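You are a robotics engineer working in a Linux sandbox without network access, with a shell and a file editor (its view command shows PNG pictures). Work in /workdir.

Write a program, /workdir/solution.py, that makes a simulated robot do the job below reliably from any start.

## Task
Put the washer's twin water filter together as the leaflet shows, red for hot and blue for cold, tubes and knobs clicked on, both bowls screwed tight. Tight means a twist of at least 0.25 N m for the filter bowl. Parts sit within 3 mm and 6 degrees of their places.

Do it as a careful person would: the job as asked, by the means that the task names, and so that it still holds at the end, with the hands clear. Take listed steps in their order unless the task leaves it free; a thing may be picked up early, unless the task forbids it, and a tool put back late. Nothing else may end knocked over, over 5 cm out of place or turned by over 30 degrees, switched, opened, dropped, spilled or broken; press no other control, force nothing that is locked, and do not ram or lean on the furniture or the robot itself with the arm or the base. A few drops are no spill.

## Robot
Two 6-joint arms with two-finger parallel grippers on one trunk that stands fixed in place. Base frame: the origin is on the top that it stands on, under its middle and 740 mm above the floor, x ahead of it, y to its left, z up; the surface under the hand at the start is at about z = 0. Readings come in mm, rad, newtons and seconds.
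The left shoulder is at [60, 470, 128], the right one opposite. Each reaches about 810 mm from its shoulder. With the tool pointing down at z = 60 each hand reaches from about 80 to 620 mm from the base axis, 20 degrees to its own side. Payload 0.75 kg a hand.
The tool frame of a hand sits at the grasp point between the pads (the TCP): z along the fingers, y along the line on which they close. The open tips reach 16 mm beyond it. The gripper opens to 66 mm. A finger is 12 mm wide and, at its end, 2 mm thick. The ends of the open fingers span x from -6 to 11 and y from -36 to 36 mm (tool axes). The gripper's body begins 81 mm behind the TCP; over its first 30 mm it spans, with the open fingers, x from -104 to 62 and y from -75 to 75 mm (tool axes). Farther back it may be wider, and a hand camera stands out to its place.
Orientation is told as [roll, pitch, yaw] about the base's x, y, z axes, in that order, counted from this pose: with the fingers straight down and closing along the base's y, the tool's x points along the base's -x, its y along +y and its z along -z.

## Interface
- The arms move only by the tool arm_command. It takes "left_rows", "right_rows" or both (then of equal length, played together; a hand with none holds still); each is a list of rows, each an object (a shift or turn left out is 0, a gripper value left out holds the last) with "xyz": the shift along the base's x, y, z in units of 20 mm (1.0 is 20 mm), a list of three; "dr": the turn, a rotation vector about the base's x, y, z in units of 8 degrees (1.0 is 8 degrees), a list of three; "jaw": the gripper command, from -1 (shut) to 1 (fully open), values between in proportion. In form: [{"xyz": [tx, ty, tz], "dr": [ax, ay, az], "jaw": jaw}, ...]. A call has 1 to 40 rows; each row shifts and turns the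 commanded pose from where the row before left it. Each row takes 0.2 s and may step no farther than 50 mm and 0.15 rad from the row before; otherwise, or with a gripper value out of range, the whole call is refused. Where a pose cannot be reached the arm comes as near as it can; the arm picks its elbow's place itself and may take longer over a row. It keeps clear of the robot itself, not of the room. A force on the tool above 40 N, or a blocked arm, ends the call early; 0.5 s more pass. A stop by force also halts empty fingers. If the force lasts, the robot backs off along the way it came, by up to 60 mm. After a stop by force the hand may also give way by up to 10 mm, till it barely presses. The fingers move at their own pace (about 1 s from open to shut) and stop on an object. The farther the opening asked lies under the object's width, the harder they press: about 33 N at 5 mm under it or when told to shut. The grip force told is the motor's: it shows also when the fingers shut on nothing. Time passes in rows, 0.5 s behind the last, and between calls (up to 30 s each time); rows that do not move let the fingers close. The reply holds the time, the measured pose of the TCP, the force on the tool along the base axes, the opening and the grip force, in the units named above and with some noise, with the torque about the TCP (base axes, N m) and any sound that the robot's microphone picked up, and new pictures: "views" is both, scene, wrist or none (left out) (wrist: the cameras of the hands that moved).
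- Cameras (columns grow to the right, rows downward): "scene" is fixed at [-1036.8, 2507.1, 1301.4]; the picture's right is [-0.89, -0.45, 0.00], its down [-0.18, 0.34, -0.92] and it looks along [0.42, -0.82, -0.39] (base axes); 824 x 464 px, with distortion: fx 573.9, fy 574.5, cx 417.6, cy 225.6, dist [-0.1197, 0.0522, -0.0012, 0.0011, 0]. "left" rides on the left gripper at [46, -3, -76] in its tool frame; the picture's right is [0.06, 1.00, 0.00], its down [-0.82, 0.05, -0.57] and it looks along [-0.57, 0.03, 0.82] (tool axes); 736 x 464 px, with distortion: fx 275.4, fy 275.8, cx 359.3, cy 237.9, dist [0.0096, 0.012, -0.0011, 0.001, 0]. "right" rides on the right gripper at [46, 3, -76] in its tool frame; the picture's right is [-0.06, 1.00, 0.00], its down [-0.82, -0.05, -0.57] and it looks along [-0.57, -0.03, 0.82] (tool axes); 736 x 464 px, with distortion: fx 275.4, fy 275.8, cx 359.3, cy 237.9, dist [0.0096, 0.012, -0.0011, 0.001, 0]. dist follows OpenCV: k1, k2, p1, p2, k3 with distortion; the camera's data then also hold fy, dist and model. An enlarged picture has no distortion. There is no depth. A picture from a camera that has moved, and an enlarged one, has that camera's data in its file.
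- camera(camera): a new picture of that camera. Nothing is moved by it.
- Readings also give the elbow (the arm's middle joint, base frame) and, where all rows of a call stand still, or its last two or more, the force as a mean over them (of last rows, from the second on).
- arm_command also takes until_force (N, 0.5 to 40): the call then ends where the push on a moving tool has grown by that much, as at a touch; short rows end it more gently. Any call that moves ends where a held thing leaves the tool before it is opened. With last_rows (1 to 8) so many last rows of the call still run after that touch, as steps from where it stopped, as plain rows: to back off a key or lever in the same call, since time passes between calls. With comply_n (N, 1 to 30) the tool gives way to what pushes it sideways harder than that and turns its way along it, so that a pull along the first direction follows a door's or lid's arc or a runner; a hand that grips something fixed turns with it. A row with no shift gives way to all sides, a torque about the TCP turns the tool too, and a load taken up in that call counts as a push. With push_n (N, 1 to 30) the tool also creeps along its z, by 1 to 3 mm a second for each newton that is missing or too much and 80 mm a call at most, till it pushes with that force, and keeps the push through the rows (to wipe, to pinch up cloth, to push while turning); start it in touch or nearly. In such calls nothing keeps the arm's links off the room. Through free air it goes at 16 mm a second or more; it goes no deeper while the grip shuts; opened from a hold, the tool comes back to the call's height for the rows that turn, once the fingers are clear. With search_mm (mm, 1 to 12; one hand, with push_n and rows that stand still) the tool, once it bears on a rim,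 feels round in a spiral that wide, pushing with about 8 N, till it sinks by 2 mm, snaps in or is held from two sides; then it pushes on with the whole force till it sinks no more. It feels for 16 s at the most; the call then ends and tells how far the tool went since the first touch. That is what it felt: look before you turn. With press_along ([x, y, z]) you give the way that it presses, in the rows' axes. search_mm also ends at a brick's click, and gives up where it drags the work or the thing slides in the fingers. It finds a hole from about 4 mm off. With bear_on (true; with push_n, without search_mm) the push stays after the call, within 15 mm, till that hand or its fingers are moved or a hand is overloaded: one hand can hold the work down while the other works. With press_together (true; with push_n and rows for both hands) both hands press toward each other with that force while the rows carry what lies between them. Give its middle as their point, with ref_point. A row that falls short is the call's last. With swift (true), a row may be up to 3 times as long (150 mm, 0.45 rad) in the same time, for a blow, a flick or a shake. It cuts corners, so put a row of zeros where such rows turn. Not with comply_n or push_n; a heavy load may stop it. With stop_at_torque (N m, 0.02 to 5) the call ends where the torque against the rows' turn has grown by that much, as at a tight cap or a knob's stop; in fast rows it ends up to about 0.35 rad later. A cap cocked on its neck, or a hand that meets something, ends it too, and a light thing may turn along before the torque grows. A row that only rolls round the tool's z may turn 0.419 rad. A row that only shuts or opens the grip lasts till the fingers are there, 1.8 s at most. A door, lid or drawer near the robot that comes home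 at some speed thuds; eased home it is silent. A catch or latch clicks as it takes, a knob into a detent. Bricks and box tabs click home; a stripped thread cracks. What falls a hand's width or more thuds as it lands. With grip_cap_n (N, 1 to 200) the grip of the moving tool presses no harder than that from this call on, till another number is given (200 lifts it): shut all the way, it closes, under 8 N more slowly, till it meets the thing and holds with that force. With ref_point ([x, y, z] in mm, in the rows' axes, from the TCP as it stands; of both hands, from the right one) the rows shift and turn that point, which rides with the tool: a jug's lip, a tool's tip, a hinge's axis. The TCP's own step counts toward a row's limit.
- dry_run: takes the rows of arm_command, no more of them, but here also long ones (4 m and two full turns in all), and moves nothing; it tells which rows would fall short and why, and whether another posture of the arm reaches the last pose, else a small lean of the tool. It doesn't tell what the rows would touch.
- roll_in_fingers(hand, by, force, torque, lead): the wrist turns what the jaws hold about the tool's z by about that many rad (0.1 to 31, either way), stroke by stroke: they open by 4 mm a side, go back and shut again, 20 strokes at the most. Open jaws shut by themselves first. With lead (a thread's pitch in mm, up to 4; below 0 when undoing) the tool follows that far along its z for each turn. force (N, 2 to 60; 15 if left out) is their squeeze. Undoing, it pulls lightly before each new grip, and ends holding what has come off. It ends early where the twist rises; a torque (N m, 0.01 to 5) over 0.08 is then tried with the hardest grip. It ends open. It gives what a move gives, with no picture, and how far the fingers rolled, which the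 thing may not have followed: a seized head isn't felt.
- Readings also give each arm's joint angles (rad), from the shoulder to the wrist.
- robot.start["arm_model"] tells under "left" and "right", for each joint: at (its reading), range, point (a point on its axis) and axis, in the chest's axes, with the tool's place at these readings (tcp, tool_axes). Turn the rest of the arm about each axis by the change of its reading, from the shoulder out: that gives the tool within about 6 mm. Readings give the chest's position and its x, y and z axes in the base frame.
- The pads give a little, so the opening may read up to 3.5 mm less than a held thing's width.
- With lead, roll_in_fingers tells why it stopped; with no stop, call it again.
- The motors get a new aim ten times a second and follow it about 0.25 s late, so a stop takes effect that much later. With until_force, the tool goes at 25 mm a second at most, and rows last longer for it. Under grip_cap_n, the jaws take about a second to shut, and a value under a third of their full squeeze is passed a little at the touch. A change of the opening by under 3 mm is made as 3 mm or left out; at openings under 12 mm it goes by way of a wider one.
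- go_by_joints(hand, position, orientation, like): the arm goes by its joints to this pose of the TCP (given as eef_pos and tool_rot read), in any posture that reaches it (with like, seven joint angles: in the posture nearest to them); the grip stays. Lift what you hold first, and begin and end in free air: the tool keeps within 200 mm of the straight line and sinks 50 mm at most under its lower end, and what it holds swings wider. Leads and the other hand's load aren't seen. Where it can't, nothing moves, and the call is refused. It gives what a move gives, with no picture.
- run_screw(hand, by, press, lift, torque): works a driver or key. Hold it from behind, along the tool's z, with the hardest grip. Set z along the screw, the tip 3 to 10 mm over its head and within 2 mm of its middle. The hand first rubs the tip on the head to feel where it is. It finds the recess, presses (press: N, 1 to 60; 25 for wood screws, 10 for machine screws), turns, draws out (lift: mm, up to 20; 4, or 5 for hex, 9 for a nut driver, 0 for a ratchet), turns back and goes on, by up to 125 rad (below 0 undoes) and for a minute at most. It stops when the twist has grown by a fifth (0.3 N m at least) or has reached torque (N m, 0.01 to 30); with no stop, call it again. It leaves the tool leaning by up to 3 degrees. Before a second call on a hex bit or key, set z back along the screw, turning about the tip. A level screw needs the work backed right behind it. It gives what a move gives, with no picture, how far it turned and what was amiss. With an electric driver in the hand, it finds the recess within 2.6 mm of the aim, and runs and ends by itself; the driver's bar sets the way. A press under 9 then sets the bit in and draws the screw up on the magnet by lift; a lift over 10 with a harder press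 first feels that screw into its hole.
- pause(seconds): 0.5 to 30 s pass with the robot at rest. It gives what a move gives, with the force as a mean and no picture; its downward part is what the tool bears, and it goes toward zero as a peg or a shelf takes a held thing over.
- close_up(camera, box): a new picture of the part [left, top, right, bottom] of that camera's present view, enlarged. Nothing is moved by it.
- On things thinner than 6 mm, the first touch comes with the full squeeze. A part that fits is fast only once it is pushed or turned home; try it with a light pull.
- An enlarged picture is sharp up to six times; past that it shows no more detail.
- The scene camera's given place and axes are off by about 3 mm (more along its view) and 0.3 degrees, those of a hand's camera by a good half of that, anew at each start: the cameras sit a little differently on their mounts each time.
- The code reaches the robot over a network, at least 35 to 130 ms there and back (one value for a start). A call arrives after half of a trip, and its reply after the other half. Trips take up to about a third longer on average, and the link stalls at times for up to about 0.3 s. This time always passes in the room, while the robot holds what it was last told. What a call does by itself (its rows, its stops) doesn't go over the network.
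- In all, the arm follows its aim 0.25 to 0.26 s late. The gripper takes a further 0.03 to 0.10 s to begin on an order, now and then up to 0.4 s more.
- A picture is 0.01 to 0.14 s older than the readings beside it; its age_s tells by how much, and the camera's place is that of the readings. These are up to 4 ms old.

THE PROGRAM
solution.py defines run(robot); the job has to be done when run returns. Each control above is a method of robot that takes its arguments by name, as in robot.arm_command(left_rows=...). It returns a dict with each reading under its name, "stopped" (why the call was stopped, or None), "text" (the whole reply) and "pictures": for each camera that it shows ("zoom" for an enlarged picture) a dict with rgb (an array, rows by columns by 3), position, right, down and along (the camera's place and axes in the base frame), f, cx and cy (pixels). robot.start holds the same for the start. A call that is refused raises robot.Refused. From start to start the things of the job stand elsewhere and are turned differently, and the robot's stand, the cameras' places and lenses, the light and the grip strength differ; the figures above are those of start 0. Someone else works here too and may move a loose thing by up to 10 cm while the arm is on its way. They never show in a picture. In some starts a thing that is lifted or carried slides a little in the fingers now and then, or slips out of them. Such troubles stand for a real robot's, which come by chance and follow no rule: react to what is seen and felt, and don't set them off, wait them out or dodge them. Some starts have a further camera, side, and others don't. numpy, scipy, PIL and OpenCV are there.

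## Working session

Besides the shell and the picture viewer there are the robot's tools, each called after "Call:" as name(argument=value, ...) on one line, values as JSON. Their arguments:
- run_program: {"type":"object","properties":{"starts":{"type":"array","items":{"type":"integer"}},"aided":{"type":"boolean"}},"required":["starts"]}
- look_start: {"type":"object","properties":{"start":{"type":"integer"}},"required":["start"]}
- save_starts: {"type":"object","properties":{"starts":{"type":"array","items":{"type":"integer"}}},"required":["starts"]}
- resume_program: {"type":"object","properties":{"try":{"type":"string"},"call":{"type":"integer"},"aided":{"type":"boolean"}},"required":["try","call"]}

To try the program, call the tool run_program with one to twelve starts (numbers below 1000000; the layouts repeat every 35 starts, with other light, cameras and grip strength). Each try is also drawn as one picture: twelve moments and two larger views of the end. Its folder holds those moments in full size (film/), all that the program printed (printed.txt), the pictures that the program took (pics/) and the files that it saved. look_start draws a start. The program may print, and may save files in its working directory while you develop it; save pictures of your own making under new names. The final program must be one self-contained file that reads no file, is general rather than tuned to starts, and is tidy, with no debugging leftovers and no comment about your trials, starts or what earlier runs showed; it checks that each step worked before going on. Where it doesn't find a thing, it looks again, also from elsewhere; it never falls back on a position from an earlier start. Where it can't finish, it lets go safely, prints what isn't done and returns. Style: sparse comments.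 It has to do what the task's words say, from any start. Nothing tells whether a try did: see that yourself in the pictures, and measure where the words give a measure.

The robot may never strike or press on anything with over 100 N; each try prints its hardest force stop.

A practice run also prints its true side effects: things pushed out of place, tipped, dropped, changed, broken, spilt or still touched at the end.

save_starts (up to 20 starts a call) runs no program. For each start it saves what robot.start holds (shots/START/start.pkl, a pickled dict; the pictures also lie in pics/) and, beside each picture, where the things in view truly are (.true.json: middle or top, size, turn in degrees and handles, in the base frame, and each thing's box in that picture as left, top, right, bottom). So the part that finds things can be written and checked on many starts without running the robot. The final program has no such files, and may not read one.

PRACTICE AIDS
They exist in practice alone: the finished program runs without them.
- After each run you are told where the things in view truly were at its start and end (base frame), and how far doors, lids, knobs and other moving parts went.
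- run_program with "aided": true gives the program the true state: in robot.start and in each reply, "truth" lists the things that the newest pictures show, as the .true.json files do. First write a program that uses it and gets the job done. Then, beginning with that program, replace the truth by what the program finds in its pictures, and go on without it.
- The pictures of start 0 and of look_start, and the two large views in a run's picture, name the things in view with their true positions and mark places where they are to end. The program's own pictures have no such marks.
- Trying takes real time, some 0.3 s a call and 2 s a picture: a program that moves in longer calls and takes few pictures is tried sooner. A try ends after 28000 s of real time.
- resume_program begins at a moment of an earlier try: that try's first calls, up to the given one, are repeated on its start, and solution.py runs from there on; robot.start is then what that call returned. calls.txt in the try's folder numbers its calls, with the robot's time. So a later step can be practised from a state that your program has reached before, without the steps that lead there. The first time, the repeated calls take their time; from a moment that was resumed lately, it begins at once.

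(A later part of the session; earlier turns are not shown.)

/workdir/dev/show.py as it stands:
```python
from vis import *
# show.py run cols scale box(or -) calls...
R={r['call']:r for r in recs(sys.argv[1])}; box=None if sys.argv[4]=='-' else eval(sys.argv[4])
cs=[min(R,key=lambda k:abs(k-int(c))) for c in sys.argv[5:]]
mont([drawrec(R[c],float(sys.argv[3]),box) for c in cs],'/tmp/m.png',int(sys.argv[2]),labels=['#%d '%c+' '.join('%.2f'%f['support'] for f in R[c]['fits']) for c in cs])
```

Call:
run_program(starts=[277,250,256,262,268,274,281,289], aided=true)

```text
start 277: the program ran to its end; ended at 1581 s after 919 calls; force stops 0; side effects: none; picture: runs/041_start277/film.png
truly, at the start (base frame, mm): filter manifold middle [237.0, 11.0, 31.0], turned 85.0 degrees; red cartridge middle [433.0, -254.0, 34.0], turned -79.0 degrees; bowl seal middle [228.0, -291.0, 5.0], turned -14.0 degrees; blue cartridge middle [354.0, 29.0, 34.0], turned -49.0 degrees; filter bowl middle [389.0, 313.0, 28.0], turned 126.0 degrees; strainer tube middle [333.0, -271.0, 42.0], turned -59.0 degrees; filter bowl middle [376.0, -129.0, 28.0], turned -152.0 degrees; holder block middle [333.0, -271.0, 11.0], turned -59.0 degrees; leaflet middle [583.0, -21.0, 133.0], turned -94.0 degrees; holder block middle [205.0, 338.0, 11.0], turned -87.0 degrees
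truly, at the end (base frame, mm): filter manifold middle [236.0, 10.0, 31.0], turned 84.0 degrees; bowl seal middle [242.0, 66.0, 44.0], turned 12.0 degrees; red cartridge middle [230.0, -47.0, 74.0], turned -86.0 degrees; blue cartridge middle [242.0, 67.0, 74.0], turned -115.0 degrees; strainer tube middle [242.0, 67.0, 82.0], turned 177.0 degrees; filter bowl middle [242.0, 67.0, 94.0], turned -107.0 degrees; strainer tube middle [230.0, -48.0, 82.0], turned -42.0 degrees; filter bowl middle [230.0, -48.0, 94.0], turned 116.0 degrees; blue valve knob middle [249.0, 137.0, 57.0], turned 132.0 degrees; holder block middle [206.0, 337.0, 11.0], turned -87.0 degrees; holder block middle [334.0, -273.0, 11.0], turned -58.0 degrees
fitted 10 449MB s s t DROP !drop#137 t !no room round the tube#156 t t t !the tube is not where it was#215 t t c DROP !drop#309 c c c DROP !drop#379 c +push_clear c +push_clear c c c b b b b k DROP !drop#721 k k k k +search +take_over k +search +search !the blue knob does not go down#854 k +search +take_over

start 250: the program ran to its end; ended at 607 s after 363 calls; force stops 0; side effects: none; picture: runs/041_start250/film.png
truly, at the start (base frame, mm): filter manifold middle [221.0, 11.0, 31.0], turned -127.0 degrees; bowl seal middle [323.0, 448.0, 5.0], turned 36.0 degrees; red cartridge middle [413.0, -180.0, 34.0], turned 24.0 degrees; bowl seal middle [467.0, -91.0, 5.0], turned -74.0 degrees; blue cartridge middle [148.0, 257.0, 34.0], turned 116.0 degrees; strainer tube middle [384.0, 302.0, 42.0], turned -61.0 degrees; filter bowl middle [443.0, 110.0, 28.0], turned -17.0 degrees; red valve knob middle [301.0, 321.0, 11.0], turned -95.0 degrees; strainer tube middle [424.0, -307.0, 42.0], turned -101.0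 degrees; filter bowl middle [245.0, -277.0, 28.0], turned 92.0 degrees; blue valve knob middle [333.0, -373.0, 11.0], turned 109.0 degrees; holder block middle [424.0, -307.0, 11.0], turned -101.0 degrees; holder block middle [384.0, 302.0, 11.0], turned -61.0 degrees; leaflet middle [625.0, 25.0, 133.0], turned -91.0 degrees
truly, at the end (base frame, mm): filter manifold middle [221.0, 11.0, 31.0], turned -127.0 degrees; bowl seal middle [257.0, 57.0, 45.0], turned -50.0 degrees; red cartridge middle [413.0, -180.0, 34.0], turned 24.0 degrees; blue cartridge middle [148.0, 257.0, 34.0], turned 116.0 degrees; strainer tube middle [32.0, -161.0, 42.0], turned -63.0 degrees; filter bowl middle [447.0, 89.0, 28.0], turned -12.0 degrees; red valve knob middle [301.0, 321.0, 11.0], turned -95.0 degrees; strainer tube middle [256.0, 58.0, 82.0], turned 172.0 degrees; filter bowl middle [245.0, -277.0, 28.0], turned 92.0 degrees; blue valve knob middle [333.0, -373.0, 11.0], turned 109.0 degrees; holder block middle [385.0, 301.0, 11.0], turned -61.0 degrees; holder block middle [423.0, -309.0, 11.0], turned -101.0 degrees
h(view, thing, [thing.pose], 7) for view in self.best_views(views, thing)]
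            ~~~~~~~~~~^^^^^^^^^^^^^^^^^^^^^^^^^^^^^^
  File "solution.py", line 1171, in match
    return pose, fit.support * rests, fit.seen / len(thing.outline(inv(fit.pose)[:3, 3]).points)
                                      ~~~~~~~~~^~~~~~~~~~~~~~~~~~~~~~~~~~~~~~~~~~~~~~~~~~~~~~~~~
ZeroDivisionError: division by zero

fitted 3 455MB s s high12 +push_home t DROP !drop#170 t t +push_clear t t !the tube is not where it was#268 t !the tube is not where it was#287 t !the tube is not where it was#306 t !the tube is not where it was#325 t !the tube is not where it was#344 t

start 256: the program ran to its end; ended at 1432 s after 894 calls; force stops 0; side effects: none; picture: runs/041_start256/film.png
truly, at the start (base frame, mm): filter manifold middle [204.0, -26.0, 31.0], turned -76.0 degrees; bowl seal middle [76.0, 270.0, 5.0], turned 30.0 degrees; red cartridge middle [538.0, -222.0, 34.0], turned 172.0 degrees; bowl seal middle [263.0, -447.0, 5.0], turned 159.0 degrees; blue cartridge middle [353.0, 421.0, 34.0], turned 2.0 degrees; strainer tube middle [357.0, 345.0, 42.0], turned -118.0 degrees; filter bowl middle [423.0, 18.0, 28.0], turned 53.0 degrees; red valve knob middle [415.0, 201.0, 11.0], turned -117.0 degrees; strainer tube middle [362.0, -319.0, 42.0], turned -122.0 degrees; filter bowl middle [351.0, -111.0, 28.0], turned 179.0 degrees; blue valve knob middle [124.0, -304.0, 11.0], turned 14.0 degrees; leaflet middle [625.0, 97.0, 133.0], turned -95.0 degrees; holder block middle [362.0, -319.0, 11.0], turned -122.0 degrees; holder block middle [357.0, 345.0, 11.0], turned -118.0 degrees
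truly, at the end (base frame, mm): filter manifold middle [202.0, -31.0, 31.0], turned -77.0 degrees; bowl seal middle [188.0, 25.0, 44.0], turned 122.0 degrees; red cartridge middle [190.0, 26.0, 74.0], turned 53.0 degrees; bowl seal middle [215.0, -86.0, 44.0], turned -166.0 degrees; blue cartridge middle [215.0, -88.0, 75.0], turned 82.0 degrees; strainer tube middle [189.0, 26.0, 82.0], turned -174.0 degrees; filter bowl middle [189.0, 26.0, 94.0], turned -18.0 degrees; red valve knob middle [174.0, 94.0, 57.0], turned -23.0 degrees; strainer tube middle [215.0, -87.0, 82.0], turned -71.0 degrees; filter bowl middle [215.0, -87.0, 94.0], turned 115.0 degrees; blue valve knob middle [231.0, -155.0, 57.0], turned 57.0 degrees; holder block middle [357.0, 345.0, 11.0], turned -119.0 degrees; holder block middle [362.0, -318.0, 11.0], turned -122.0 degrees
fitted 10 440MB s DROP !drop#55 s s +push_home t DROP !drop#194 t t DROP !drop#243 t t t t c DROP !drop#370 c DROP !drop#402 c c c b b b b !the bowl is not in the fingers#650 b b k DROP !drop#789 k k +take_over k

start 262: the program ran to its end; ended at 494 s after 303 calls; force stops 0; side effects: none; picture: runs/041_start262/film.png
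truly, at the start (base frame, mm): filter manifold middle [255.0, 53.0, 31.0], turned -87.0 degrees; bowl seal middle [126.0, 197.0, 5.0], turned -58.0 degrees; red cartridge middle [266.0, -357.0, 34.0], turned 143.0 degrees; bowl seal middle [473.0, -205.0, 5.0], turned -77.0 degrees; blue cartridge middle [421.0, 318.0, 34.0], turned 108.0 degrees; strainer tube middle [329.0, 381.0, 42.0], turned -94.0 degrees; filter bowl middle [444.0, 172.0, 28.0], turned 20.0 degrees; red valve knob middle [542.0, 431.0, 11.0], turned 28.0 degrees; strainer tube middle [294.0, -244.0, 42.0], turned -106.0 degrees; filter bowl middle [432.0, 11.0, 28.0], turned -32.0 degrees; blue valve knob middle [372.0, -166.0, 11.0], turned -42.0 degrees; holder block middle [294.0, -244.0, 11.0], turned -106.0 degrees; leaflet middle [635.0, 82.0, 133.0], turned -88.0 degrees; holder block middle [329.0, 381.0, 11.0], turned -94.0 degrees
truly, at the end (base frame, mm): filter manifold middle [255.0, 53.0, 31.0], turned -87.0 degrees; bowl seal middle [251.0, 111.0, 45.0], turned -23.0 degrees; red cartridge middle [266.0, -357.0, 34.0], turned 143.0 degrees; bowl seal middle [257.0, -4.0, 45.0], turned -64.0 degrees; blue cartridge middle [421.0, 318.0, 34.0], turned 108.0 degrees; strainer tube middle [245.0, 64.0, 44.0], turned 114.0 degrees; filter bowl middle [444.0, 172.0, 28.0], turned 20.0 degrees; red valve knob middle [542.0, 431.0, 11.0], turned 28.0 degrees; strainer tube middle [294.0, -244.0, 42.0], turned -106.0 degrees; filter bowl middle [432.0, 11.0, 28.0], turned -32.0 degrees; blue valve knob middle [372.0, -166.0, 11.0], turned -42.0 degrees; holder block middle [328.0, 381.0, 11.0], turned -94.0 degrees; holder block middle [294.0, -244.0, 11.0], turned -106.0 degrees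; leaflet middle [635.0, 82.0, 133.0], turned -88.0 degrees
h(view, thing, [thing.pose], 7) for view in self.best_views(views, thing)]
            ~~~~~~~~~~^^^^^^^^^^^^^^^^^^^^^^^^^^^^^^
  File "solution.py", line 1171, in match
    return pose, fit.support * rests, fit.seen / len(thing.outline(inv(fit.pose)[:3, 3]).points)
                                      ~~~~~~~~~^~~~~~~~~~~~~~~~~~~~~~~~~~~~~~~~~~~~~~~~~~~~~~~~~
ZeroDivisionError: division by zero

fitted 2 454MB s s t DROP !drop#141 t !the tube is not where it was#160 t !the tube is not where it was#189 t !the tube is not where it was#208 t !the tube is not where it was#227 t !the tube is not where it was#246 t !the tube is not where it was#265 t !the tube is not where it was#284 t

start 268: the program ran to its end; ended at 1307 s after 843 calls; force stops 0; side effects: none; picture: runs/041_start268/film.png
truly, at the start (base frame, mm): filter manifold middle [361.0, 5.0, 31.0], turned -84.0 degrees; bowl seal middle [144.0, 207.0, 5.0], turned -6.0 degrees; red cartridge middle [134.0, 27.0, 34.0], turned 180.0 degrees; bowl seal middle [234.0, -324.0, 5.0], turned -175.0 degrees; blue cartridge middle [218.0, 500.0, 34.0], turned 14.0 degrees; strainer tube middle [280.0, 363.0, 42.0], turned -80.0 degrees; filter bowl middle [500.0, 434.0, 28.0], turned -29.0 degrees; red valve knob middle [411.0, 316.0, 11.0], turned -138.0 degrees; strainer tube middle [445.0, -226.0, 42.0], turned -101.0 degrees; filter bowl middle [336.0, -317.0, 28.0], turned -79.0 degrees; blue valve knob middle [165.0, -248.0, 11.0], turned 147.0 degrees; holder block middle [280.0, 363.0, 11.0], turned -80.0 degrees; leaflet middle [576.0, 138.0, 133.0], turned -86.0 degrees; holder block middle [445.0, -226.0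, 11.0], turned -101.0 degrees
truly, at the end (base frame, mm): filter manifold middle [356.0, 4.0, 31.0], turned -84.0 degrees; bowl seal middle [349.0, 62.0, 44.0], turned 35.0 degrees; red cartridge middle [350.0, 63.0, 74.0], turned -172.0 degrees; bowl seal middle [362.0, -54.0, 44.0], turned -142.0 degrees; blue cartridge middle [361.0, -53.0, 74.0], turned -95.0 degrees; strainer tube middle [350.0, 62.0, 82.0], turned 175.0 degrees; filter bowl middle [350.0, 62.0, 94.0], turned 87.0 degrees; red valve knob middle [343.0, 132.0, 57.0], turned 93.0 degrees; strainer tube middle [361.0, -53.0, 82.0], turned -85.0 degrees; filter bowl middle [361.0, -53.0, 94.0], turned -134.0 degrees; blue valve knob middle [368.0, -123.0, 57.0], turned 180.0 degrees; holder block middle [280.0, 363.0, 11.0], turned -81.0 degrees; holder block middle [446.0, -228.0, 11.0], turned -101.0 degrees
fitted 10 446MB s high12 +push_home s high15 +push_home t DROP !drop#194 t t DROP !drop#245 t +take_over +push_home t c c c b b b !the bowl has not stayed where it was put#543 b k DROP !drop#642 k !the red knob has not stayed where it was put#677 k !the red knob is not where it was#696 k !the red knob has not stayed where it was put#731 k DROP !drop#760 k k

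start 274: the program ran to its end; ended at 1757 s after 993 calls; force stops 0; side effects: none; picture: runs/041_start274/film.png
truly, at the start (base frame, mm): filter manifold middle [316.0, 65.0, 31.0], turned 72.0 degrees; bowl seal middle [126.0, 314.0, 5.0], turned 40.0 degrees; red cartridge middle [344.0, -243.0, 34.0], turned -92.0 degrees; bowl seal middle [276.0, -447.0, 5.0], turned 164.0 degrees; blue cartridge middle [120.0, 209.0, 34.0], turned 56.0 degrees; strainer tube middle [285.0, 359.0, 42.0], turned -70.0 degrees; filter bowl middle [478.0, 346.0, 28.0], turned -123.0 degrees; strainer tube middle [399.0, -387.0, 42.0], turned -60.0 degrees; filter bowl middle [53.0, -259.0, 28.0], turned 178.0 degrees; blue valve knob middle [234.0, -198.0, 11.0], turned -147.0 degrees; leaflet middle [554.0, 41.0, 133.0], turned -85.0 degrees; holder block middle [399.0, -387.0, 11.0], turned -60.0 degrees; holder block middle [285.0, 359.0, 11.0], turned -70.0 degrees
truly, at the end (base frame, mm): filter manifold middle [313.0, 60.0, 31.0], turned 71.0 degrees; bowl seal middle [332.0, 115.0, 44.0], turned 29.0 degrees; red cartridge middle [295.0, 5.0, 74.0], turned -39.0 degrees; blue cartridge middle [332.0, 115.0, 74.0], turned 114.0 degrees; strainer tube middle [331.0, 115.0, 82.0], turned 162.0 degrees; filter bowl middle [331.0, 115.0, 94.0], turned -159.0 degrees; strainer tube middle [295.0, 5.0, 82.0], turned 35.0 degrees; filter bowl middle [295.0, 5.0, 94.0], turned 97.0 degrees; blue valve knob middle [354.0, 181.0, 57.0], turned -132.0 degrees; holder block middle [286.0, 359.0, 11.0], turned -70.0 degrees; holder block middle [399.0, -388.0, 11.0], turned -60.0 degrees
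fitted 10 448MB s s t DROP !drop#140 t DROP !drop#169 t !stopped in row 36 (right hand): the held thing left the tool; the comm#198 t t t high99 !the tube has left its seat#288 t +take_over t c c DROP !drop#457 c !stopped in row 5 (left hand): the held thing left the tool; the comman#483 c c c b DROP !drop#586 b b b k DROP !drop#803 k k !no room round the red knob#842 k DROP !drop#874 k k +take_over k k

start 281: the program ran to its end; ended at 1306 s after 806 calls; force stops 0; side effects: none; picture: runs/041_start281/film.png
truly, at the start (base frame, mm): filter manifold middle [239.0, 25.0, 31.0], turned -88.0 degrees; bowl seal middle [205.0, 392.0, 5.0], turned -7.0 degrees; red cartridge middle [254.0, -238.0, 34.0], turned -44.0 degrees; bowl seal middle [517.0, -305.0, 5.0], turned 154.0 degrees; blue cartridge middle [384.0, 197.0, 34.0], turned -4.0 degrees; strainer tube middle [261.0, 280.0, 42.0], turned -57.0 degrees; filter bowl middle [416.0, 361.0, 28.0], turned -149.0 degrees; red valve knob middle [407.0, 254.0, 11.0], turned 82.0 degrees; strainer tube middle [426.0, -184.0, 42.0], turned -122.0 degrees; filter bowl middle [454.0, -47.0, 28.0], turned -120.0 degrees; blue valve knob middle [390.0, -294.0, 11.0], turned 115.0 degrees; holder block middle [426.0, -184.0, 11.0], turned -122.0 degrees; holder block middle [261.0, 280.0, 11.0], turned -57.0 degrees; leaflet middle [640.0, 34.0, 133.0], turned -92.0 degrees
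truly, at the end (base frame, mm): filter manifold middle [238.0, 26.0, 31.0], turned -87.0 degrees; bowl seal middle [236.0, 85.0, 45.0], turned 19.0 degrees; red cartridge middle [235.0, 85.0, 74.0], turned -93.0 degrees; bowl seal middle [242.0, -32.0, 44.0], turned -159.0 degrees; blue cartridge middle [241.0, -31.0, 74.0], turned 82.0 degrees; strainer tube middle [235.0, 84.0, 82.0], turned -60.0 degrees; filter bowl middle [235.0, 84.0, 94.0], turned -152.0 degrees; red valve knob middle [232.0, 154.0, 57.0], turned -125.0 degrees; strainer tube middle [241.0, -32.0, 82.0], turned -123.0 degrees; filter bowl middle [241.0, -32.0, 94.0], turned 83.0 degrees; blue valve knob middle [244.0, -102.0, 57.0], turned -176.0 degrees; holder block middle [262.0, 279.0, 11.0], turned -57.0 degrees; holder block middle [426.0, -184.0, 11.0], turned -122.0 degrees
fitted 10 342MB s s t t +push_home c DROP !drop#220 c DROP !drop#259 c c b b b b k DROP !drop#533 k !the red knob has not stayed where it was put#568 k !the red knob is not where it was#589 k !the red knob has not stayed where it was put#624 k !the red knob is not where it was#645 k !the red knob has not stayed where it was put#680 k !the red knob is not where it was#699 k DROP !drop#730 k k

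start 289: the program ran to its end; ended at 2235 s after 1231 calls; force stops 0; side effects: none; picture: runs/041_start289/film.png
truly, at the start (base frame, mm): filter manifold middle [324.0, 87.0, 31.0], turned -90.0 degrees; bowl seal middle [137.0, 38.0, 5.0], turned -116.0 degrees; red cartridge middle [103.0, -81.0, 34.0], turned -175.0 degrees; bowl seal middle [500.0, -277.0, 5.0], turned 35.0 degrees; blue cartridge middle [366.0, 344.0, 34.0], turned -128.0 degrees; strainer tube middle [490.0, 358.0, 42.0], turned -81.0 degrees; filter bowl middle [286.0, 509.0, 28.0], turned -11.0 degrees; red valve knob middle [160.0, 367.0, 11.0], turned 21.0 degrees; strainer tube middle [314.0, -322.0, 42.0], turned -71.0 degrees; filter bowl middle [356.0, -203.0, 28.0], turned -69.0 degrees; blue valve knob middle [173.0, -284.0, 11.0], turned 47.0 degrees; holder block middle [314.0, -322.0, 11.0], turned -71.0 degrees; holder block middle [490.0, 358.0, 11.0], turned -81.0 degrees; leaflet middle [639.0, 113.0, 133.0], turned -92.0 degrees
truly, at the end (base frame, mm): filter manifold middle [322.0, 87.0, 31.0], turned -91.0 degrees; bowl seal middle [324.0, 146.0, 44.0], turned -69.0 degrees; red cartridge middle [323.0, 146.0, 74.0], turned -118.0 degrees; bowl seal middle [322.0, 30.0, 44.0], turned -1.0 degrees; blue cartridge middle [321.0, 30.0, 74.0], turned -70.0 degrees; strainer tube middle [323.0, 145.0, 82.0], turned 89.0 degrees; filter bowl middle [323.0, 145.0, 94.0], turned -109.0 degrees; red valve knob middle [324.0, 215.0, 57.0], turned -34.0 degrees; strainer tube middle [322.0, 29.0, 82.0], turned -50.0 degrees; filter bowl middle [322.0, 29.0, 94.0], turned 35.0 degrees; blue valve knob middle [321.0, -41.0, 58.0], turned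 78.0 degrees; holder block middle [314.0, -322.0, 11.0], turned -71.0 degrees; holder block middle [490.0, 358.0, 11.0], turned -81.0 degrees
Stopped: the blue knob is out of reach. Not done: knob (blue)
fitted 9 446MB s s s high15 +push_home t DROP !drop#179 t t DROP !drop#229 t t c DROP !drop#326 c c DROP !drop#377 c c c c b b b b k DROP !drop#711 k k DROP !drop#775 k +push_clear !the blue knob is not where it was#835 k +push_clear !the blue knob is out of reach#923 k +push_clear !the blue knob is not where it was#982 k +push_clear !the blue knob is out of reach#1038 k +push_clear !the blue knob is out of reach#1054 k +push_clear !the blue knob is out of reach#1070 k +push_clear !the blue knob is out of reach#1086 k +push_clear !the blue knob is out of reach#1102 k +push_clear !the blue knob is out of reach#1118 k +push_clear !the blue knob is out of reach#1134 k +push_clear !the blue knob is out of reach#1150 k +push_clear !the blue knob is out of reach#1166 k +push_clear !the blue knob is out of reach#1182 k +push_clear !the blue knob is out of reach#1198 k +push_clear !the blue knob is out of reach#1214
```

```bash
cd /workdir/runs; F='^(==|!!|RECOVER|PICK|SET| hunt| update| take_over| inspect| push_| take_up|  SOUND| load|DROP| sight)'; grep -E "$F" 041_start250/trace.txt | awk '/^DROP/{f=1} f' | head -48 | cut -c1-190; echo; grep -E "$F" 041_start262/trace.txt | awk '/^DROP/{f=1} f' | head -26 | cut -c1-190
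```

```text
DROP #170 tube [368. 216. 150.]
!! travel #170 drop
RECOVER #170
 hunt #187 tube 5 [('0.71', array([413., 142.,  21.]), 94, 'T[413 133   8]/90')]
 update #187 5 cbl:0.80 cbl:1.00 ckn:0.92 cca:0.65 cca:0.64 cbo:0.74 cbo:0.75 missing []
== tube red #187 t270
PICK #187 tube right [ 435. -300.   42.] tilt 0 grip 15
 update #190 1 cbl:0.98 missing []
 sight #190 tube 0.98/96 [ 432.34 -303.41   44.73] T[ 424 -307   42]/0
 sight #192 tube 0.97/96 [ 431.73 -303.32   43.91] T[ 424 -307   42]/0
 load #197 0.62/70 [-0.56  0.18 17.3 ] [ 0.25 -0.   -0.97] w 14.5
  SOUND #214 ['heard: snap']
 inspect #220 tube 0.35/60 high -0.0 R[-58.6  -0.3  82. ]/0
== tube blue #223 t326
 push_clear #223
 sight #227 tube 0.72/111 [419.23 145.28  15.67] T[413 133   8]/90
 sight #229 tube 0.87/78 [417.76 138.75  10.06] T[413 133   8]/90
 hunt #244 tube 5 [('0.74', array([393., 134.,  14.]), 89, 'T[391 126   8]/90')]
 update #244 5 ckn:0.99 cca:0.70 ckn:0.99 cca:0.43 cbo:0.80 cbo:0.88 missing []
== tube blue #244 t375
PICK #244 tube right [393. 134.  14.] tilt 89 grip 60
 update #248 1 cbl:0.81 cbo:0.63 ctu:0.88 missing []
 sight #248 tube 0.94/126 [394.9  124.79  12.76] T[391 126   8]/90
 sight #250 tube 0.93/126 [395.4  125.57  10.82] T[391 126   8]/90
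 sight #252 tube 0.98/126 [395.85 127.44  11.37] T[391 126   8]/90
 load #257 0.97/101 [-12.6    0.23  21.95] [ 0.87 -0.01 -0.49] w 14.3
SET #257 [  40. -160.    0.] 1.0
 load #259 0.98/102 [-13.33   0.12  22.96] [ 0.87 -0.01 -0.49] w 14.3
 sight #265 tube 0.99/120 [  39.88 -159.98   43.76] T[  32 -161   42]/0
== tube blue #266 t424
PICK #266 tube right [  40. -160.   44.] tilt 0 grip 0
 update #268 1 cca:0.52 ctu:0.37 missing []
 sight #268 tube 0.38/120 [  39.88 -159.98   43.76] T[  32 -161   42]/0
!! pick #268 the tube is not where it was
RECOVER #268
 hunt #285 tube 5 [('0.57', array([  40., -157.,   32.]), 22, 'T[  32 -161   42]/0')]
 update #285 5 cca:0.76 cca:0.48 cbo:0.61 missing []
== tube blue #285 t458
PICK #285 tube right [  40. -157.   32.] tilt 23 grip 0
 update #287 1 cca:0.52 ctu:0.28 missing []
 sight #287 tube 0.31/126 [  40.35 -157.1    32.47] T[  32 -161   42]/0
!! pick #287 the tube is not where it was
RECOVER #287
 hunt #304 tube 5 [('0.56', array([  39., -158.,   33.]), 20, 'T[  32 -161   42]/0')]
 update #304 5 cca:0.77 cca:0.43 cbo:0.60 missing []
== tube blue #304 t491
PICK #304 tube right [  39. -158.   33.] tilt 20 grip 0
 update #306 1 cbl:0.95 ckn:0.78 cca:0.51 ctu:0.31 missing []

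DROP #141 tube [257. 113. 157.]
!! travel #141 drop
RECOVER #141
 hunt #158 tube 5 [('0.54', array([254.,  93.,  67.]), 13, 'T[245  64  44]/138')]
 update #158 5 cbl:1.00 cca:0.66 ckn:1.00 cbo:0.88 cbo:0.91 missing []
== tube red #158 t227
PICK #158 tube left [254.  93.  67.] tilt 13 grip 0
 update #160 1 cbl:1.00 cca:0.72 ckn:1.00 ctu:0.24 missing []
 sight #160 tube 0.28/84 [254.21  93.24  66.96] T[245  64  44]/138
!! pick #160 the tube is not where it was
RECOVER #160
 hunt #177 tube 5 []
 update #177 5 cbl:0.99 cca:0.69 ckn:0.98 cbo:0.88 cbo:0.95 missing ['tube']
== tube red #177 t260
 hunt #187 tube 5 [('0.50', array([254.,  94.,  69.]), 8, 'T[245  64  44]/138')]
 update #187 5 cbl:0.99 cca:0.69 ckn:0.98 cbo:0.88 cbo:0.75 missing []
PICK #187 tube left [254.  94.  69.] tilt 8 grip 0
 update #189 1 cbl:0.96 ctu:0.22 missing []
 sight #189 tube 0.16/114 [254.21  94.48  68.89] T[245  64  44]/138
!! pick #189 the tube is not where it was
RECOVER #189
 hunt #206 tube 5 [('0.49', array([254.,  95.,  68.]), 7, 'T[245  64  44]/138')]
 update #206 5 cbl:1.00 cca:0.75 ckn:0.98 cbo:0.88 cbo:0.80 missing []
== tube red #206 t317
PICK #206 tube left [254.  95.  68.] tilt 7 grip 0
 update #208 1 ckn:1.00 cbo:0.95 ctu:0.19 missing []
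```

```bash
cd /workdir/dev; cat near.py | head -20; python3 near.py 041_start262 245,64,44 130 2 4 147-160
```

```text
from vis import *
# near.py run x,y,z size scale cols calls(from-to)  crops round a base-frame point
R=recs(sys.argv[1]); p=np.array(eval(sys.argv[2]),float); size,sc,cols=int(sys.argv[3]),float(sys.argv[4]),int(sys.argv[5]); ims=[];ls=[]
for a in sys.argv[6:]:
    lo,hi=map(int,a.split('-')) if '-' in a else (int(a),)*2
    for r in R:
        if lo<=r['call']<=hi:
            s=reshot(r); u=s.project(apply(inv(r['camera']),p))[0]; u=np.clip(u,size/2,np.array([736,464])-size/2).astype(int)-size//2
            im=cv2.resize(cv2.imread(r['file'])[u[1]:u[1]+size,u[0]:u[0]+size],None,fx=sc,fy=sc,interpolation=cv2.INTER_CUBIC); ims.append(np.clip(im*(150/np.percentile(im,80)),0,255).astype(np.uint8)); ls.append('#%d'%r['call'])
mont(ims,'/tmp/m.png',cols,labels=ls)
```

View /tmp/m.png

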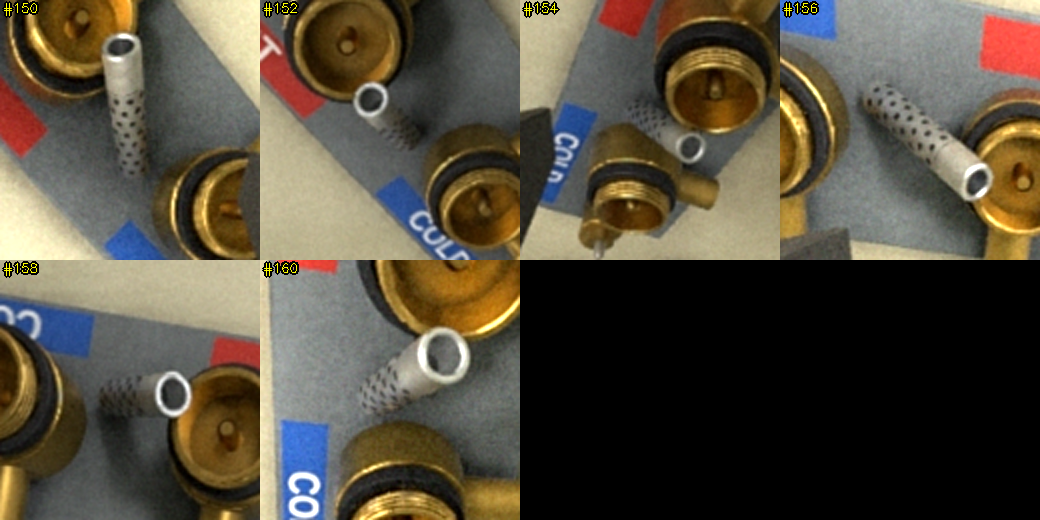

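```bash
cd /workdir/dev; cat t28.py; export OMP_NUM_THREADS=1; python3 t28.py '(250|262|256|268|274|277|289):' 2>&1 | cut -c1-220
```

```text
from drops2 import *
ims=[];ls=[]
for c in allcases():
    if c['kind']!='tube' or not re.search(sys.argv[1],c['name']): continue
    w=world_of(c); V=views_of(c); tc=np.array(c['true']['centre'],float)
    known=[t.solid for t in w.parts() if t.kind not in (BLOCK,SEAL)]+w.leaflet
    F=sweep(evidence_in(V,TUBE,None,known),TUBE,c['focus'])
    print(c['name'],len(V),'z%d/%d'%(tc[2],c['true']['tilt']),' '.join('%.2f:%s/%d'%(s,(apply(T,42*Z)-tc).round().astype(int),angle(T[:3,2],Z)/DEG) for s,T in F[:4]))
    if len(V)==5:
      for v in V:
        u=np.clip(v.shot.project(apply(inv(v.camera),tc))[0],50,np.array([736,464])-50).astype(int); L=likeness(v.shot,TUBE,None)
        a=cropat(v,tc,50,1); b=cv2.cvtColor(np.uint8(255*L[u[1]-50:u[1]+50,u[0]-50:u[0]+50]),cv2.COLOR_GRAY2BGR); ims.append(cv2.resize(np.hstack([a,b]),None,fx=1.5,fy=1.5)); ls.append(c['name'])
mont(ims,'/tmp/m.png',5,labels=ls)
250:179 5 z8/90 0.75:[ 0 10 18]/91 0.74:[-2 -1 16]/91 0.68:[ -1 -10  -3]/93 0.67:[ 1  6 -2]/86
256:202 5 z15/101 0.73:[8 6 7]/79 0.72:[-2  2  9]/101 0.59:[8 5 8]/115 0.49:[17  8  0]/92
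256:252 5 z8/90 0.66:[14  3  6]/89 0.66:[3 1 6]/91 0.56:[ 0  1 25]/133 0.56:[-8  1 19]/54
262:150 5 z44/138 0.53:[ 7 32 34]/166 0.53:[ 8 30 23]/8 0.45:[ 4 32 43]/22 0.44:[ 0 31 53]/157
268:203 5 z8/90 0.73:[ 4 -3  8]/87 0.69:[ 5 -7 11]/97 0.56:[ 14 -26  -2]/85 0.54:[  6 -19  -3]/93
268:254 5 z83/0 0.60:[ 5  2 -1]/176 0.59:[ 5  1 -9]/2 0.46:[ 6  7 19]/163 0.46:[ 1 -3 19]/154
274:148 5 z18/90 0.68:[0 3 8]/89 0.68:[ 2 -8  7]/89 0.53:[ 1 -5  9]/124 0.49:[  6 -17   8]/88
274:178 5 z13/99 0.70:[-3 -3  5]/97 0.70:[-11   3   6]/82 0.57:[-11   4   7]/110 0.56:[ 0 12 -8]/91
274:206 5 z8/90 0.68:[8 0 5]/89 0.67:[-3  3  6]/89 0.64:[17 -6  5]/94 0.64:[ 24 -13   4]/83
277:146 5 z8/90 0.73:[-1  2  6]/84 0.73:[ 5 -8  7]/99 0.60:[  0 -22  87]/143 0.59:[  4 -26  85]/36
289:188 5 z8/90 0.67:[ 6  1 11]/82 0.67:[  3 -10  10]/86 0.58:[ 3 -9 32]/116 0.54:[ 2 -6 15]/108
289:238 5 z42/0 0.64:[ 4  0 -2]/176 0.60:[ 3  1 -5]/1 0.58:[ 7 -3 -8]/144 0.58:[ 6 -2 -7]/146
```

```bash
cd /workdir/dev; export OMP_NUM_THREADS=1; python3 t28.py '(262:|268:254|289:238|201:164|231:224)' > /dev/null 2>&1
```

```text
(no output)
```

View /tmp/m.png

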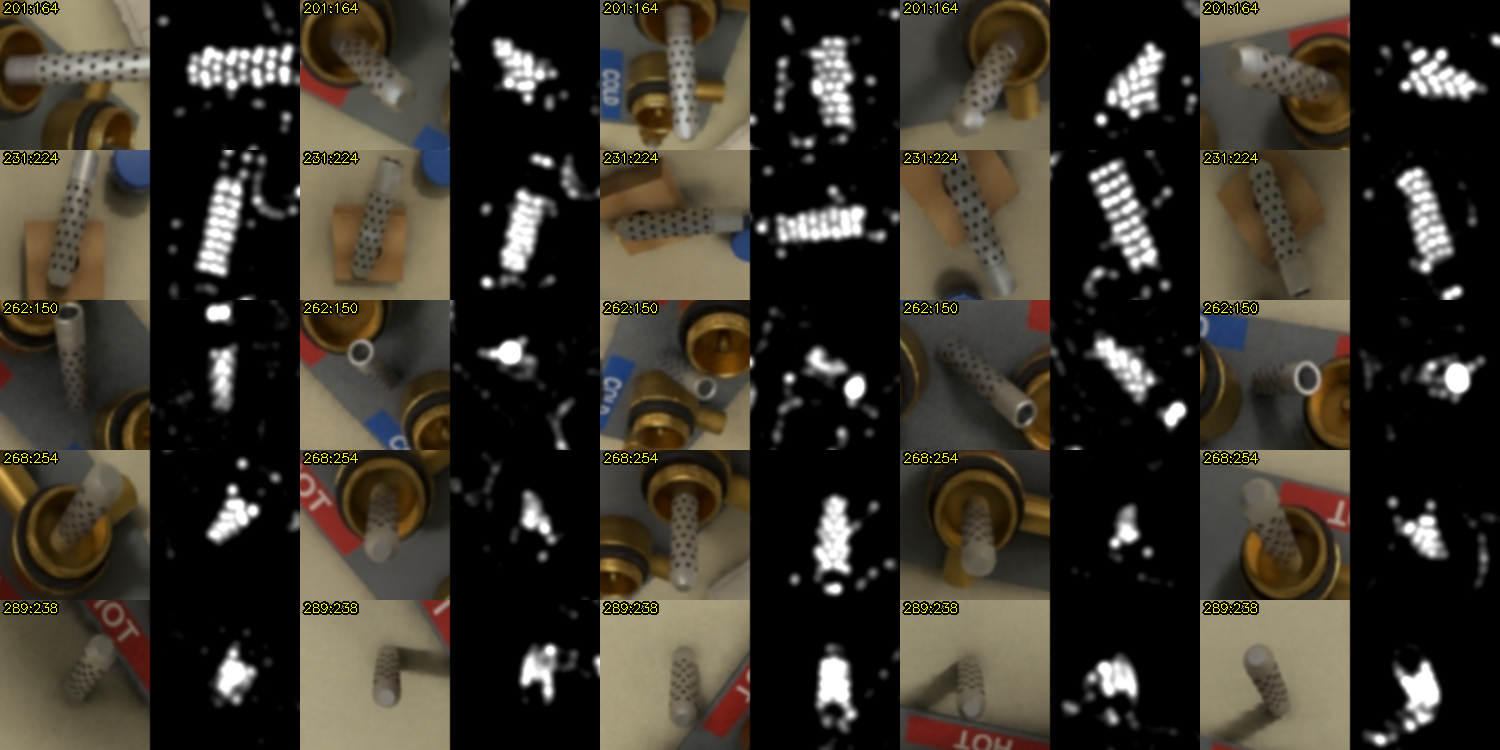

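```bash
cd /workdir/runs; grep -hA3 -E '^PICK .*tube .* tilt [0-9] grip' 04[01]*/trace.txt | grep -E '^ sight' | awk '{print $4}' | paste -sd' '; F='^(==|!!|RECOVER|PICK|SET| hunt| update| take_over| inspect| push_| take_up|  SOUND| load|DROP| sight|  foot|  press)'; grep -E "$F" 041_start289/trace.txt | awk '/^DROP #775/{f=1} f' | head -26 | cut -c1-170; echo; grep -E "$F" 041_start281/trace.txt | awk '/^DROP #533/{f=1} f' | head -32 | cut -c1-170
```

```text
1.00/114 0.99/98 0.77/103 0.78/99 0.97/102 0.98/101 0.98/103 0.82/100 0.97/103 0.95/101 0.95/102 0.98/101 0.99/104 0.97/103 0.94/102 0.92/101 0.99/103 0.99/100 0.98/102 0.92/100 0.98/103 0.99/101 0.84/102 0.85/100 0.96/103 0.92/98 0.65/108 0.87/108 0.99/104 0.97/100 0.81/104 0.83/99 0.98/96 0.97/96 0.38/120 0.92/103 0.94/101 0.48/120 0.90/108 0.48/102 0.84/120 0.97/106 0.98/98 1.00/102 1.00/101 0.16/114 0.28/69 0.24/105 0.21/88 0.19/106 0.90/100 0.89/98 0.62/120 0.92/108 0.97/101 0.98/98 0.98/102 0.98/101 0.58/120 0.81/114 0.89/99 0.85/99 0.99/101 0.99/101 0.38/114 0.53/120 0.71/114 0.98/109 0.92/99 0.94/102 0.92/100 0.97/102 0.82/99 0.99/102 0.96/101 0.71/114 0.92/114 0.57/120 0.90/108 0.93/103 0.90/103
DROP #775 blue knob [324. -43.  94.]
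!! travel #775 drop
RECOVER #775
 update #792 5 cbl:0.96 cbl:1.00 missing ['knob']
== knob blue #792 t1291
 update #802 5 cbl:0.96 cbl:1.00 missing ['knob']
 update #832 14 cbl:1.00 cbl:0.97 missing []
 push_clear #832
 sight #835 blue knob 0.06/137 [354.44 -31.26  18.9 ] T[321 -41  58]/0
!! push_clear #835 the blue knob is not where it was
RECOVER #835
 update #851 5 cbl:0.96 missing ['knob']
== knob blue #851 t1410
 update #861 5 cbl:0.97 missing ['knob']
 update #891 14 cbl:1.00 cbl:0.97 missing ['knob']
 update #901 5 cbl:0.84 missing ['knob']
 update #912 5 cbl:0.77 cbl:1.00 missing ['knob']
 update #923 5  missing []
 push_clear #923
!! push_clear #923 the blue knob is out of reach
RECOVER #923
 update #939 5 cbl:0.98 ckn:0.30 missing ['knob']
== knob blue #939 t1587
 update #949 5 cbl:0.96 missing ['knob']
 update #979 14 cbl:0.97 cbl:0.97 missing []
 push_clear #979

DROP #533 red knob [311. 173. 140.]
!! travel #533 drop
RECOVER #533
 update #550 5 cbl:0.79 cbl:1.00 ckn:0.89 missing []
== knob red #550 t868
PICK #550 red knob left [461. 219.  10.] tilt 180 grip 135
 update #552 1 cbl:1.00 ckn:0.61 ckn:0.81 missing []
 sight #552 red knob 0.87/138 [462.44 218.95  11.79] T[454 225  11]/180
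 sight #554 red knob 0.62/138 [462.47 218.41  12.23] T[454 225  11]/180
 load #559 0.66/57 [ 4.2   0.18 10.73] [ 1.   -0.04  0.02] w 34.6
SET #559 [443. 210.  18.] 0.0
 load #561 0.63/58 [ 3.97  0.22 12.89] [ 1.   -0.03  0.05] w 34.6
  press 3 z30.7 #563 t900 F [1.1, -1.7, 11.2] Tz 0.04 w 34.6 30.4 ['head pan, tilt: [0.082, 1.019]']
 sight #567 red knob 0.26/81 [439.52 220.34  17.97] T[424 236  11]/180
!! set_down #568 the red knob has not stayed where it was put
RECOVER #568
 update #585 5 cbl:0.74 cbl:1.00 ckn:0.90 ckn:0.42 missing []
== knob red #585 t928
PICK #585 red knob left [440. 220.  18.] tilt 90 grip 45
 update #587 1 cbl:1.00 ckn:0.58 ckn:0.40 missing []
 sight #587 red knob 0.57/66 [433.4  227.99  10.96] T[424 236  11]/180
 sight #589 red knob 0.33/66 [433.4  227.99  10.96] T[424 236  11]/180
!! pick #589 the red knob is not where it was
RECOVER #589
 update #606 5 cbl:0.72 cbl:1.00 ckn:0.88 missing []
== knob red #606 t964
PICK #606 red knob left [430. 230.  10.] tilt 180 grip 135
 update #608 1 cbl:0.76 cbl:1.00 ckn:0.42 ckn:0.80 missing []
 sight #608 red knob 0.89/138 [432.18 232.14  11.43] T[424 236  11]/180
 sight #610 red knob 0.59/138 [431.14 231.3   10.34] T[424 236  11]/180
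 load #615 0.72/53 [ 3.69 -0.07 11.03] [ 1.    0.01 -0.01] w 34.7
SET #615 [403. 230.  18.] 0.0
```

```bash
cd /workdir/dev; python3 show.py 041_start281 4 1.5 250,180,490,420 554 559 561 567; grep -hE '^ load' ../runs/041_start{277,268,274}/trace.txt | grep 'w 3[345]' | cut -c1-90 | tail -22
```

```text
 load #792 0.89/50 [-5.44  0.14  9.06] [ 1.   -0.01  0.06] w 34.3
 load #808 0.72/54 [ 5.   -0.07 12.69] [-0.71 -0.   -0.71] w 35.1
 load #841 0.74/53 [ 3.65 -0.18 12.05] [-0.72 -0.   -0.7 ] w 34.7
 load #870 0.54/51 [-0.17  2.   10.17] [-0.64  0.03 -0.77] w 33.5
 load #639 0.93/40 [ 1.75  0.03 14.04] [ 0.02 -0.   -1.  ] w 34.9
 load #668 0.71/55 [ 4.19 -0.21 12.7 ] [ 1.   -0.   -0.07] w 34.9
 load #670 0.71/55 [ 4.16 -0.11 12.86] [ 1.    0.   -0.07] w 34.9
 load #722 0.78/53 [ 3.57  0.06 11.49] [ 1.   -0.03 -0.03] w 34.8
 load #724 0.76/54 [ 3.58 -0.01 11.59] [ 1.   -0.03 -0.03] w 34.8
 load #757 0.40/115 [ 2.51  0.23 11.3 ] [ 0.73 -0.    0.68] w 34.5
 load #786 0.93/42 [ 0.98  0.02 13.85] [ 0.03  0.   -1.  ] w 34.9
 load #819 0.82/40 [ 1.49  0.19 13.14] [ 0.02  0.   -1.  ] w 34.6
 load #800 0.94/40 [ 1.6   0.08 13.36] [ 0.03 -0.   -1.  ] w 34.9
 load #830 0.61/115 [-1.1  -0.09 12.89] [-0.51  0.    0.86] w 34.8
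 load #832 0.67/115 [-1.22 -0.09 12.71] [-0.51 -0.    0.86] w 34.8
 load #871 0.93/43 [-2.92  0.09 10.47] [ 0.97  0.   -0.24] w 34.4
 load #900 0.46/119 [ 3.78 -0.07 11.6 ] [ 0.74 -0.01  0.68] w 34.9
 load #902 0.41/118 [ 3.16 -0.18 13.1 ] [ 0.68 -0.01  0.74] w 34.9
 load #918 0.89/46 [-1.81  0.   11.17] [ 0.74  0.   -0.68] w 34.9
 load #950 0.82/41 [ 0.82  0.34 13.66] [ 0.02 -0.   -1.  ] w 34.9
 load #952 0.83/41 [ 0.65  0.16 13.78] [ 0.04 -0.   -1.  ] w 34.9
 load #971 0.88/41 [ 0.16  0.21 13.71] [ 0.03 -0.   -1.  ] w 34.9
```

View /tmp/m.png

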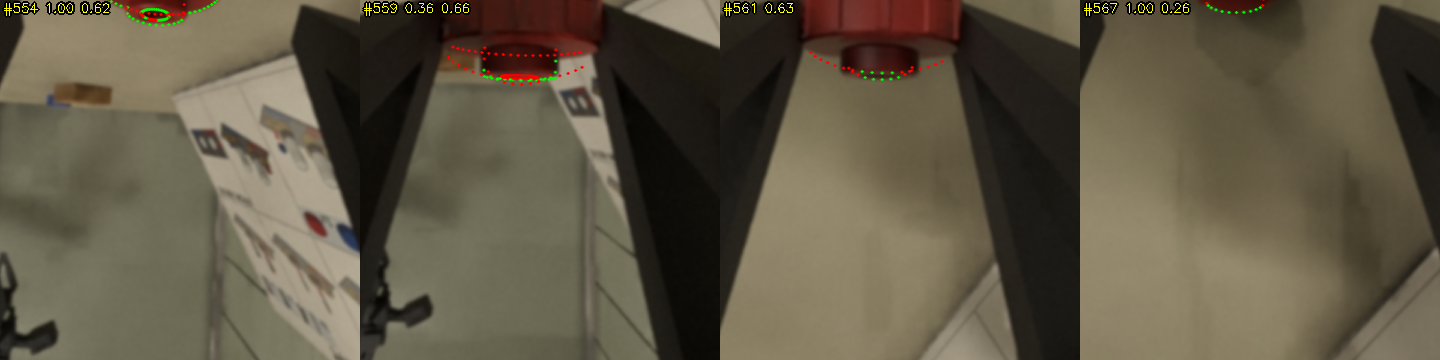

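```bash
cd /workdir/dev; cat show.py | head -14; python3 show.py 041_start281 3 3 300,130,440,260 552 554 559
```

```text
from vis import *
# show.py run cols scale box(or -) calls...
R={r['call']:r for r in recs(sys.argv[1])}; box=None if sys.argv[4]=='-' else eval(sys.argv[4])
cs=[min(R,key=lambda k:abs(k-int(c))) for c in sys.argv[5:]]
mont([drawrec(R[c],float(sys.argv[3]),box) for c in cs],'/tmp/m.png',int(sys.argv[2]),labels=['#%d '%c+' '.join('%.2f'%f['support'] for f in R[c]['fits']) for c in cs])
```

View /tmp/m.png

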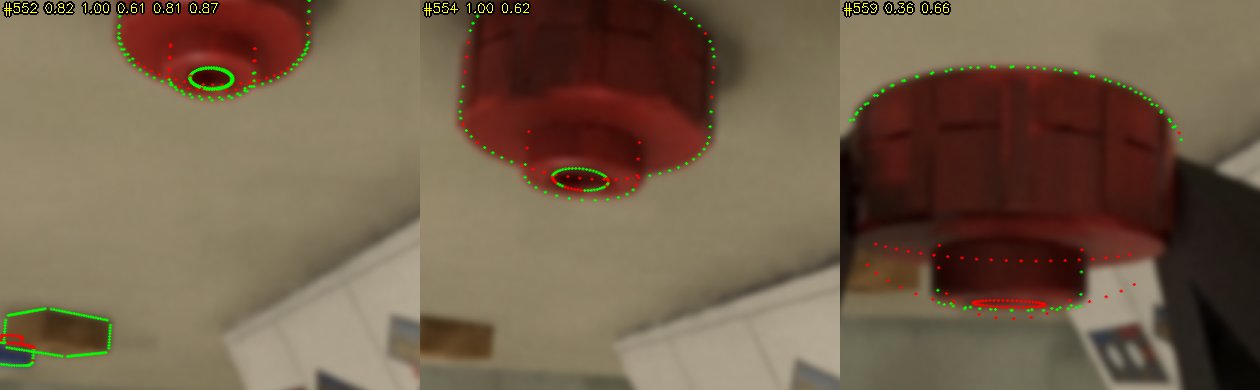

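```bash
cd /workdir/runs; F='^(==|!!|RECOVER|PICK|SET| hunt| update| take_over| inspect| push_| take_up|  SOUND| load|DROP|  foot|  press)'; grep -E "$F" 041_start277/trace.txt | awk '/^ load #808/{f=1} f' | head -52 | cut -c1-130 | sed "s/\['head.*//"
```

```text
 load #808 0.72/54 [ 5.   -0.07 12.69] [-0.71 -0.   -0.71] w 35.1
  foot #810 [ -2.28  -0.5  142.17] l 0.61 m 0.76/251 chi 2 [-128.4    2.2  152.7] R[-127.9    1.6  153. ]/3
  foot #812 [-2.68 -1.54 70.65] l 0.68 m 0.82/284 chi 2 [-129.8    2.4   81.2] R[-130.     2.4   81. ]/1
  foot #814 [-0.13 -0.08 60.16] l 0.60 m 0.85/251 chi 0 [-128.1    0.1   70.7] R[-127.8    0.6   71. ]/1
  press 4 z79.1 #816 t1384 F [1.1, -1.9, 5.2] Tz 0.09 w 35.1 33.4 
  foot #817 [ 0.12  0.59 55.57] l 0.65 m 0.88/239 chi 2 [-127.4   -0.1   66.1] R[-126.7   -0.2   66. ]/2
  press 8 z69.9 #818 t1403 F [-2.4, 0.9, 9.3] Tz -0.16 w 35.1 32.6 ['the right tool went since the first touch: [-0.7, -0.7, -3.2]
  foot #819 [ 0.65 -1.56 47.17] l 0.61 m 0.88/223 chi 1 [-129.1   -0.5   57.7] R[-128.8    0.5   58. ]/4
  press 15 z69.6 #820 t1406 F [-1.9, -2.4, 14.4] Tz 0.07 w 35.1 33.3 
  SOUND #821 ['heard: snap']
  press 24 z64.1 #821 t1408 F [-4.5, -12.4, 26.7] Tz 0.17 w 34.7 32.2 ['heard: snap']
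 take_over #823
 inspect #829 knob 1.00/66 high 2.1 R[-128.7   -0.5   57. ]/0
== knob blue #831 t1423
PICK #831 blue knob left [ 152. -214.   11.] tilt 0 grip 45
 update #834 1 ckn:0.95 missing []
 load #841 0.74/53 [ 3.65 -0.18 12.05] [-0.72 -0.   -0.7 ] w 34.7
  foot #843 [ -3.02  -3.25 161.02] l 0.58 m 0.91/184 chi 1 [124.6   2.2 171.5] R[122.3   3.8 171. ]/3
  foot #845 [-3.88  3.11 70.11] l 0.68 m 0.86/252 chi 1 [130.7   4.2  80.6] R[127.1   5.3  80. ]/0
  foot #847 [ 0.75  0.01 61.15] l 0.72 m 0.83/213 chi 1 [128.1  -0.7  71.6] R[124.7   0.   71. ]/0
  press 4 z80.5 #849 t1459 F [-0.6, 2.1, 6.9] Tz -0.08 w 34.7 33.4 
  foot #850 [ 2.63 -2.17 59.42] l 0.69 m 0.85/213 chi 1 [126.2  -2.9  69.9] R[122.8  -1.2  70. ]/0
  press 8 z78.3 #851 t1477 F [-4.7, 3.4, 11.3] Tz 0.12 w 34.7 33.3 ['the left tool went since the first touch: [-1.7, -1.4, -3.0]'
  foot #852 [-0.85 -3.89 58.39] l 0.45 m 0.84/211 chi 1 [123.9   0.3  68.9] R[121.7  -0.3  68. ]/20
  press 8 z73.6 #853 t1481 F [-0.4, 1.4, 1.0] Tz 0.05 w 34.3 33.0 ['the left tool went since the first touch: [-1.5, 0.4, -5.1]', 
  foot #854 [-0.37 -3.95 56.08] l 0.56 m 0.86/204 chi 2 [124.8  -0.9  66.5] R[122.5   1.8  63. ]/32
!! lower #854 the blue knob does not go down
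RECOVER #854
 update #869 5 cbl:0.83 missing []
== knob blue #869 t1508
 load #870 0.54/51 [-0.17  2.   10.17] [-0.64  0.03 -0.77] w 33.5
  foot #872 [ -4.92   2.94 154.74] l 0.57 m 0.86/266 chi 1 [130.5   4.9 165.2] R[129.    6.5 162. ]/39
  foot #874 [-2.3  -0.8  67.37] l 0.54 m 0.81/192 chi 1 [126.9   2.2  77.9] R[125.3   4.1  75. ]/40
  foot #883 [-2.24 -2.08 63.35] l 0.57 m 0.84/204 chi 1 [125.3   3.2  73.8] R[124.3   4.   71. ]/45
  foot #890 [30.76 21.49 59.33] l 0.87 m 0.68/148 chi 2 [152.2 -26.6  69.7] R[149.5 -25.5  68. ]/11
  foot #899 [-0.24  1.19 59.78] l 0.71 m 0.80/192 chi 0 [128.2   1.   70.2] R[125.5   2.1  69. ]/7
  foot #902 [ 0.25 -0.29 61.95] l 0.71 m 0.78/191 chi 0 [126.8   0.3  72.4] R[124.5   2.   72. ]/7
  press 4 z73.0 #904 t1547 F [-1.7, 0.2, 6.9] Tz 0.1 w 33.1 33.3 
  foot #905 [-0.86 -0.36 59.36] l 0.67 m 0.82/188 chi 0 [127.6   0.7  69.9] R[124.5   2.   70. ]/0
  press 8 z61.5 #906 t1560 F [0.0, 0.8, 2.7] Tz 0.01 w 33.1 33.2 ['the left tool went since the first touch: [1.5, 2.2, -12.2]', '
  foot #907 [ 1.18  2.21 47.94] l 0.78 m 0.85/183 chi 1 [130.3  -0.8  58.4] R[127.7   0.3  58. ]/1
  SOUND #908 ['heard: snap']
  press 15 z58.6 #908 t1563 F [-2.9, 8.4, 14.3] Tz -0.13 w 33.1 32.8 ['heard: snap']
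 take_over #910
 inspect #916 knob 1.00/66 high 1.6 R[127.7   0.3  57. ]/0
```

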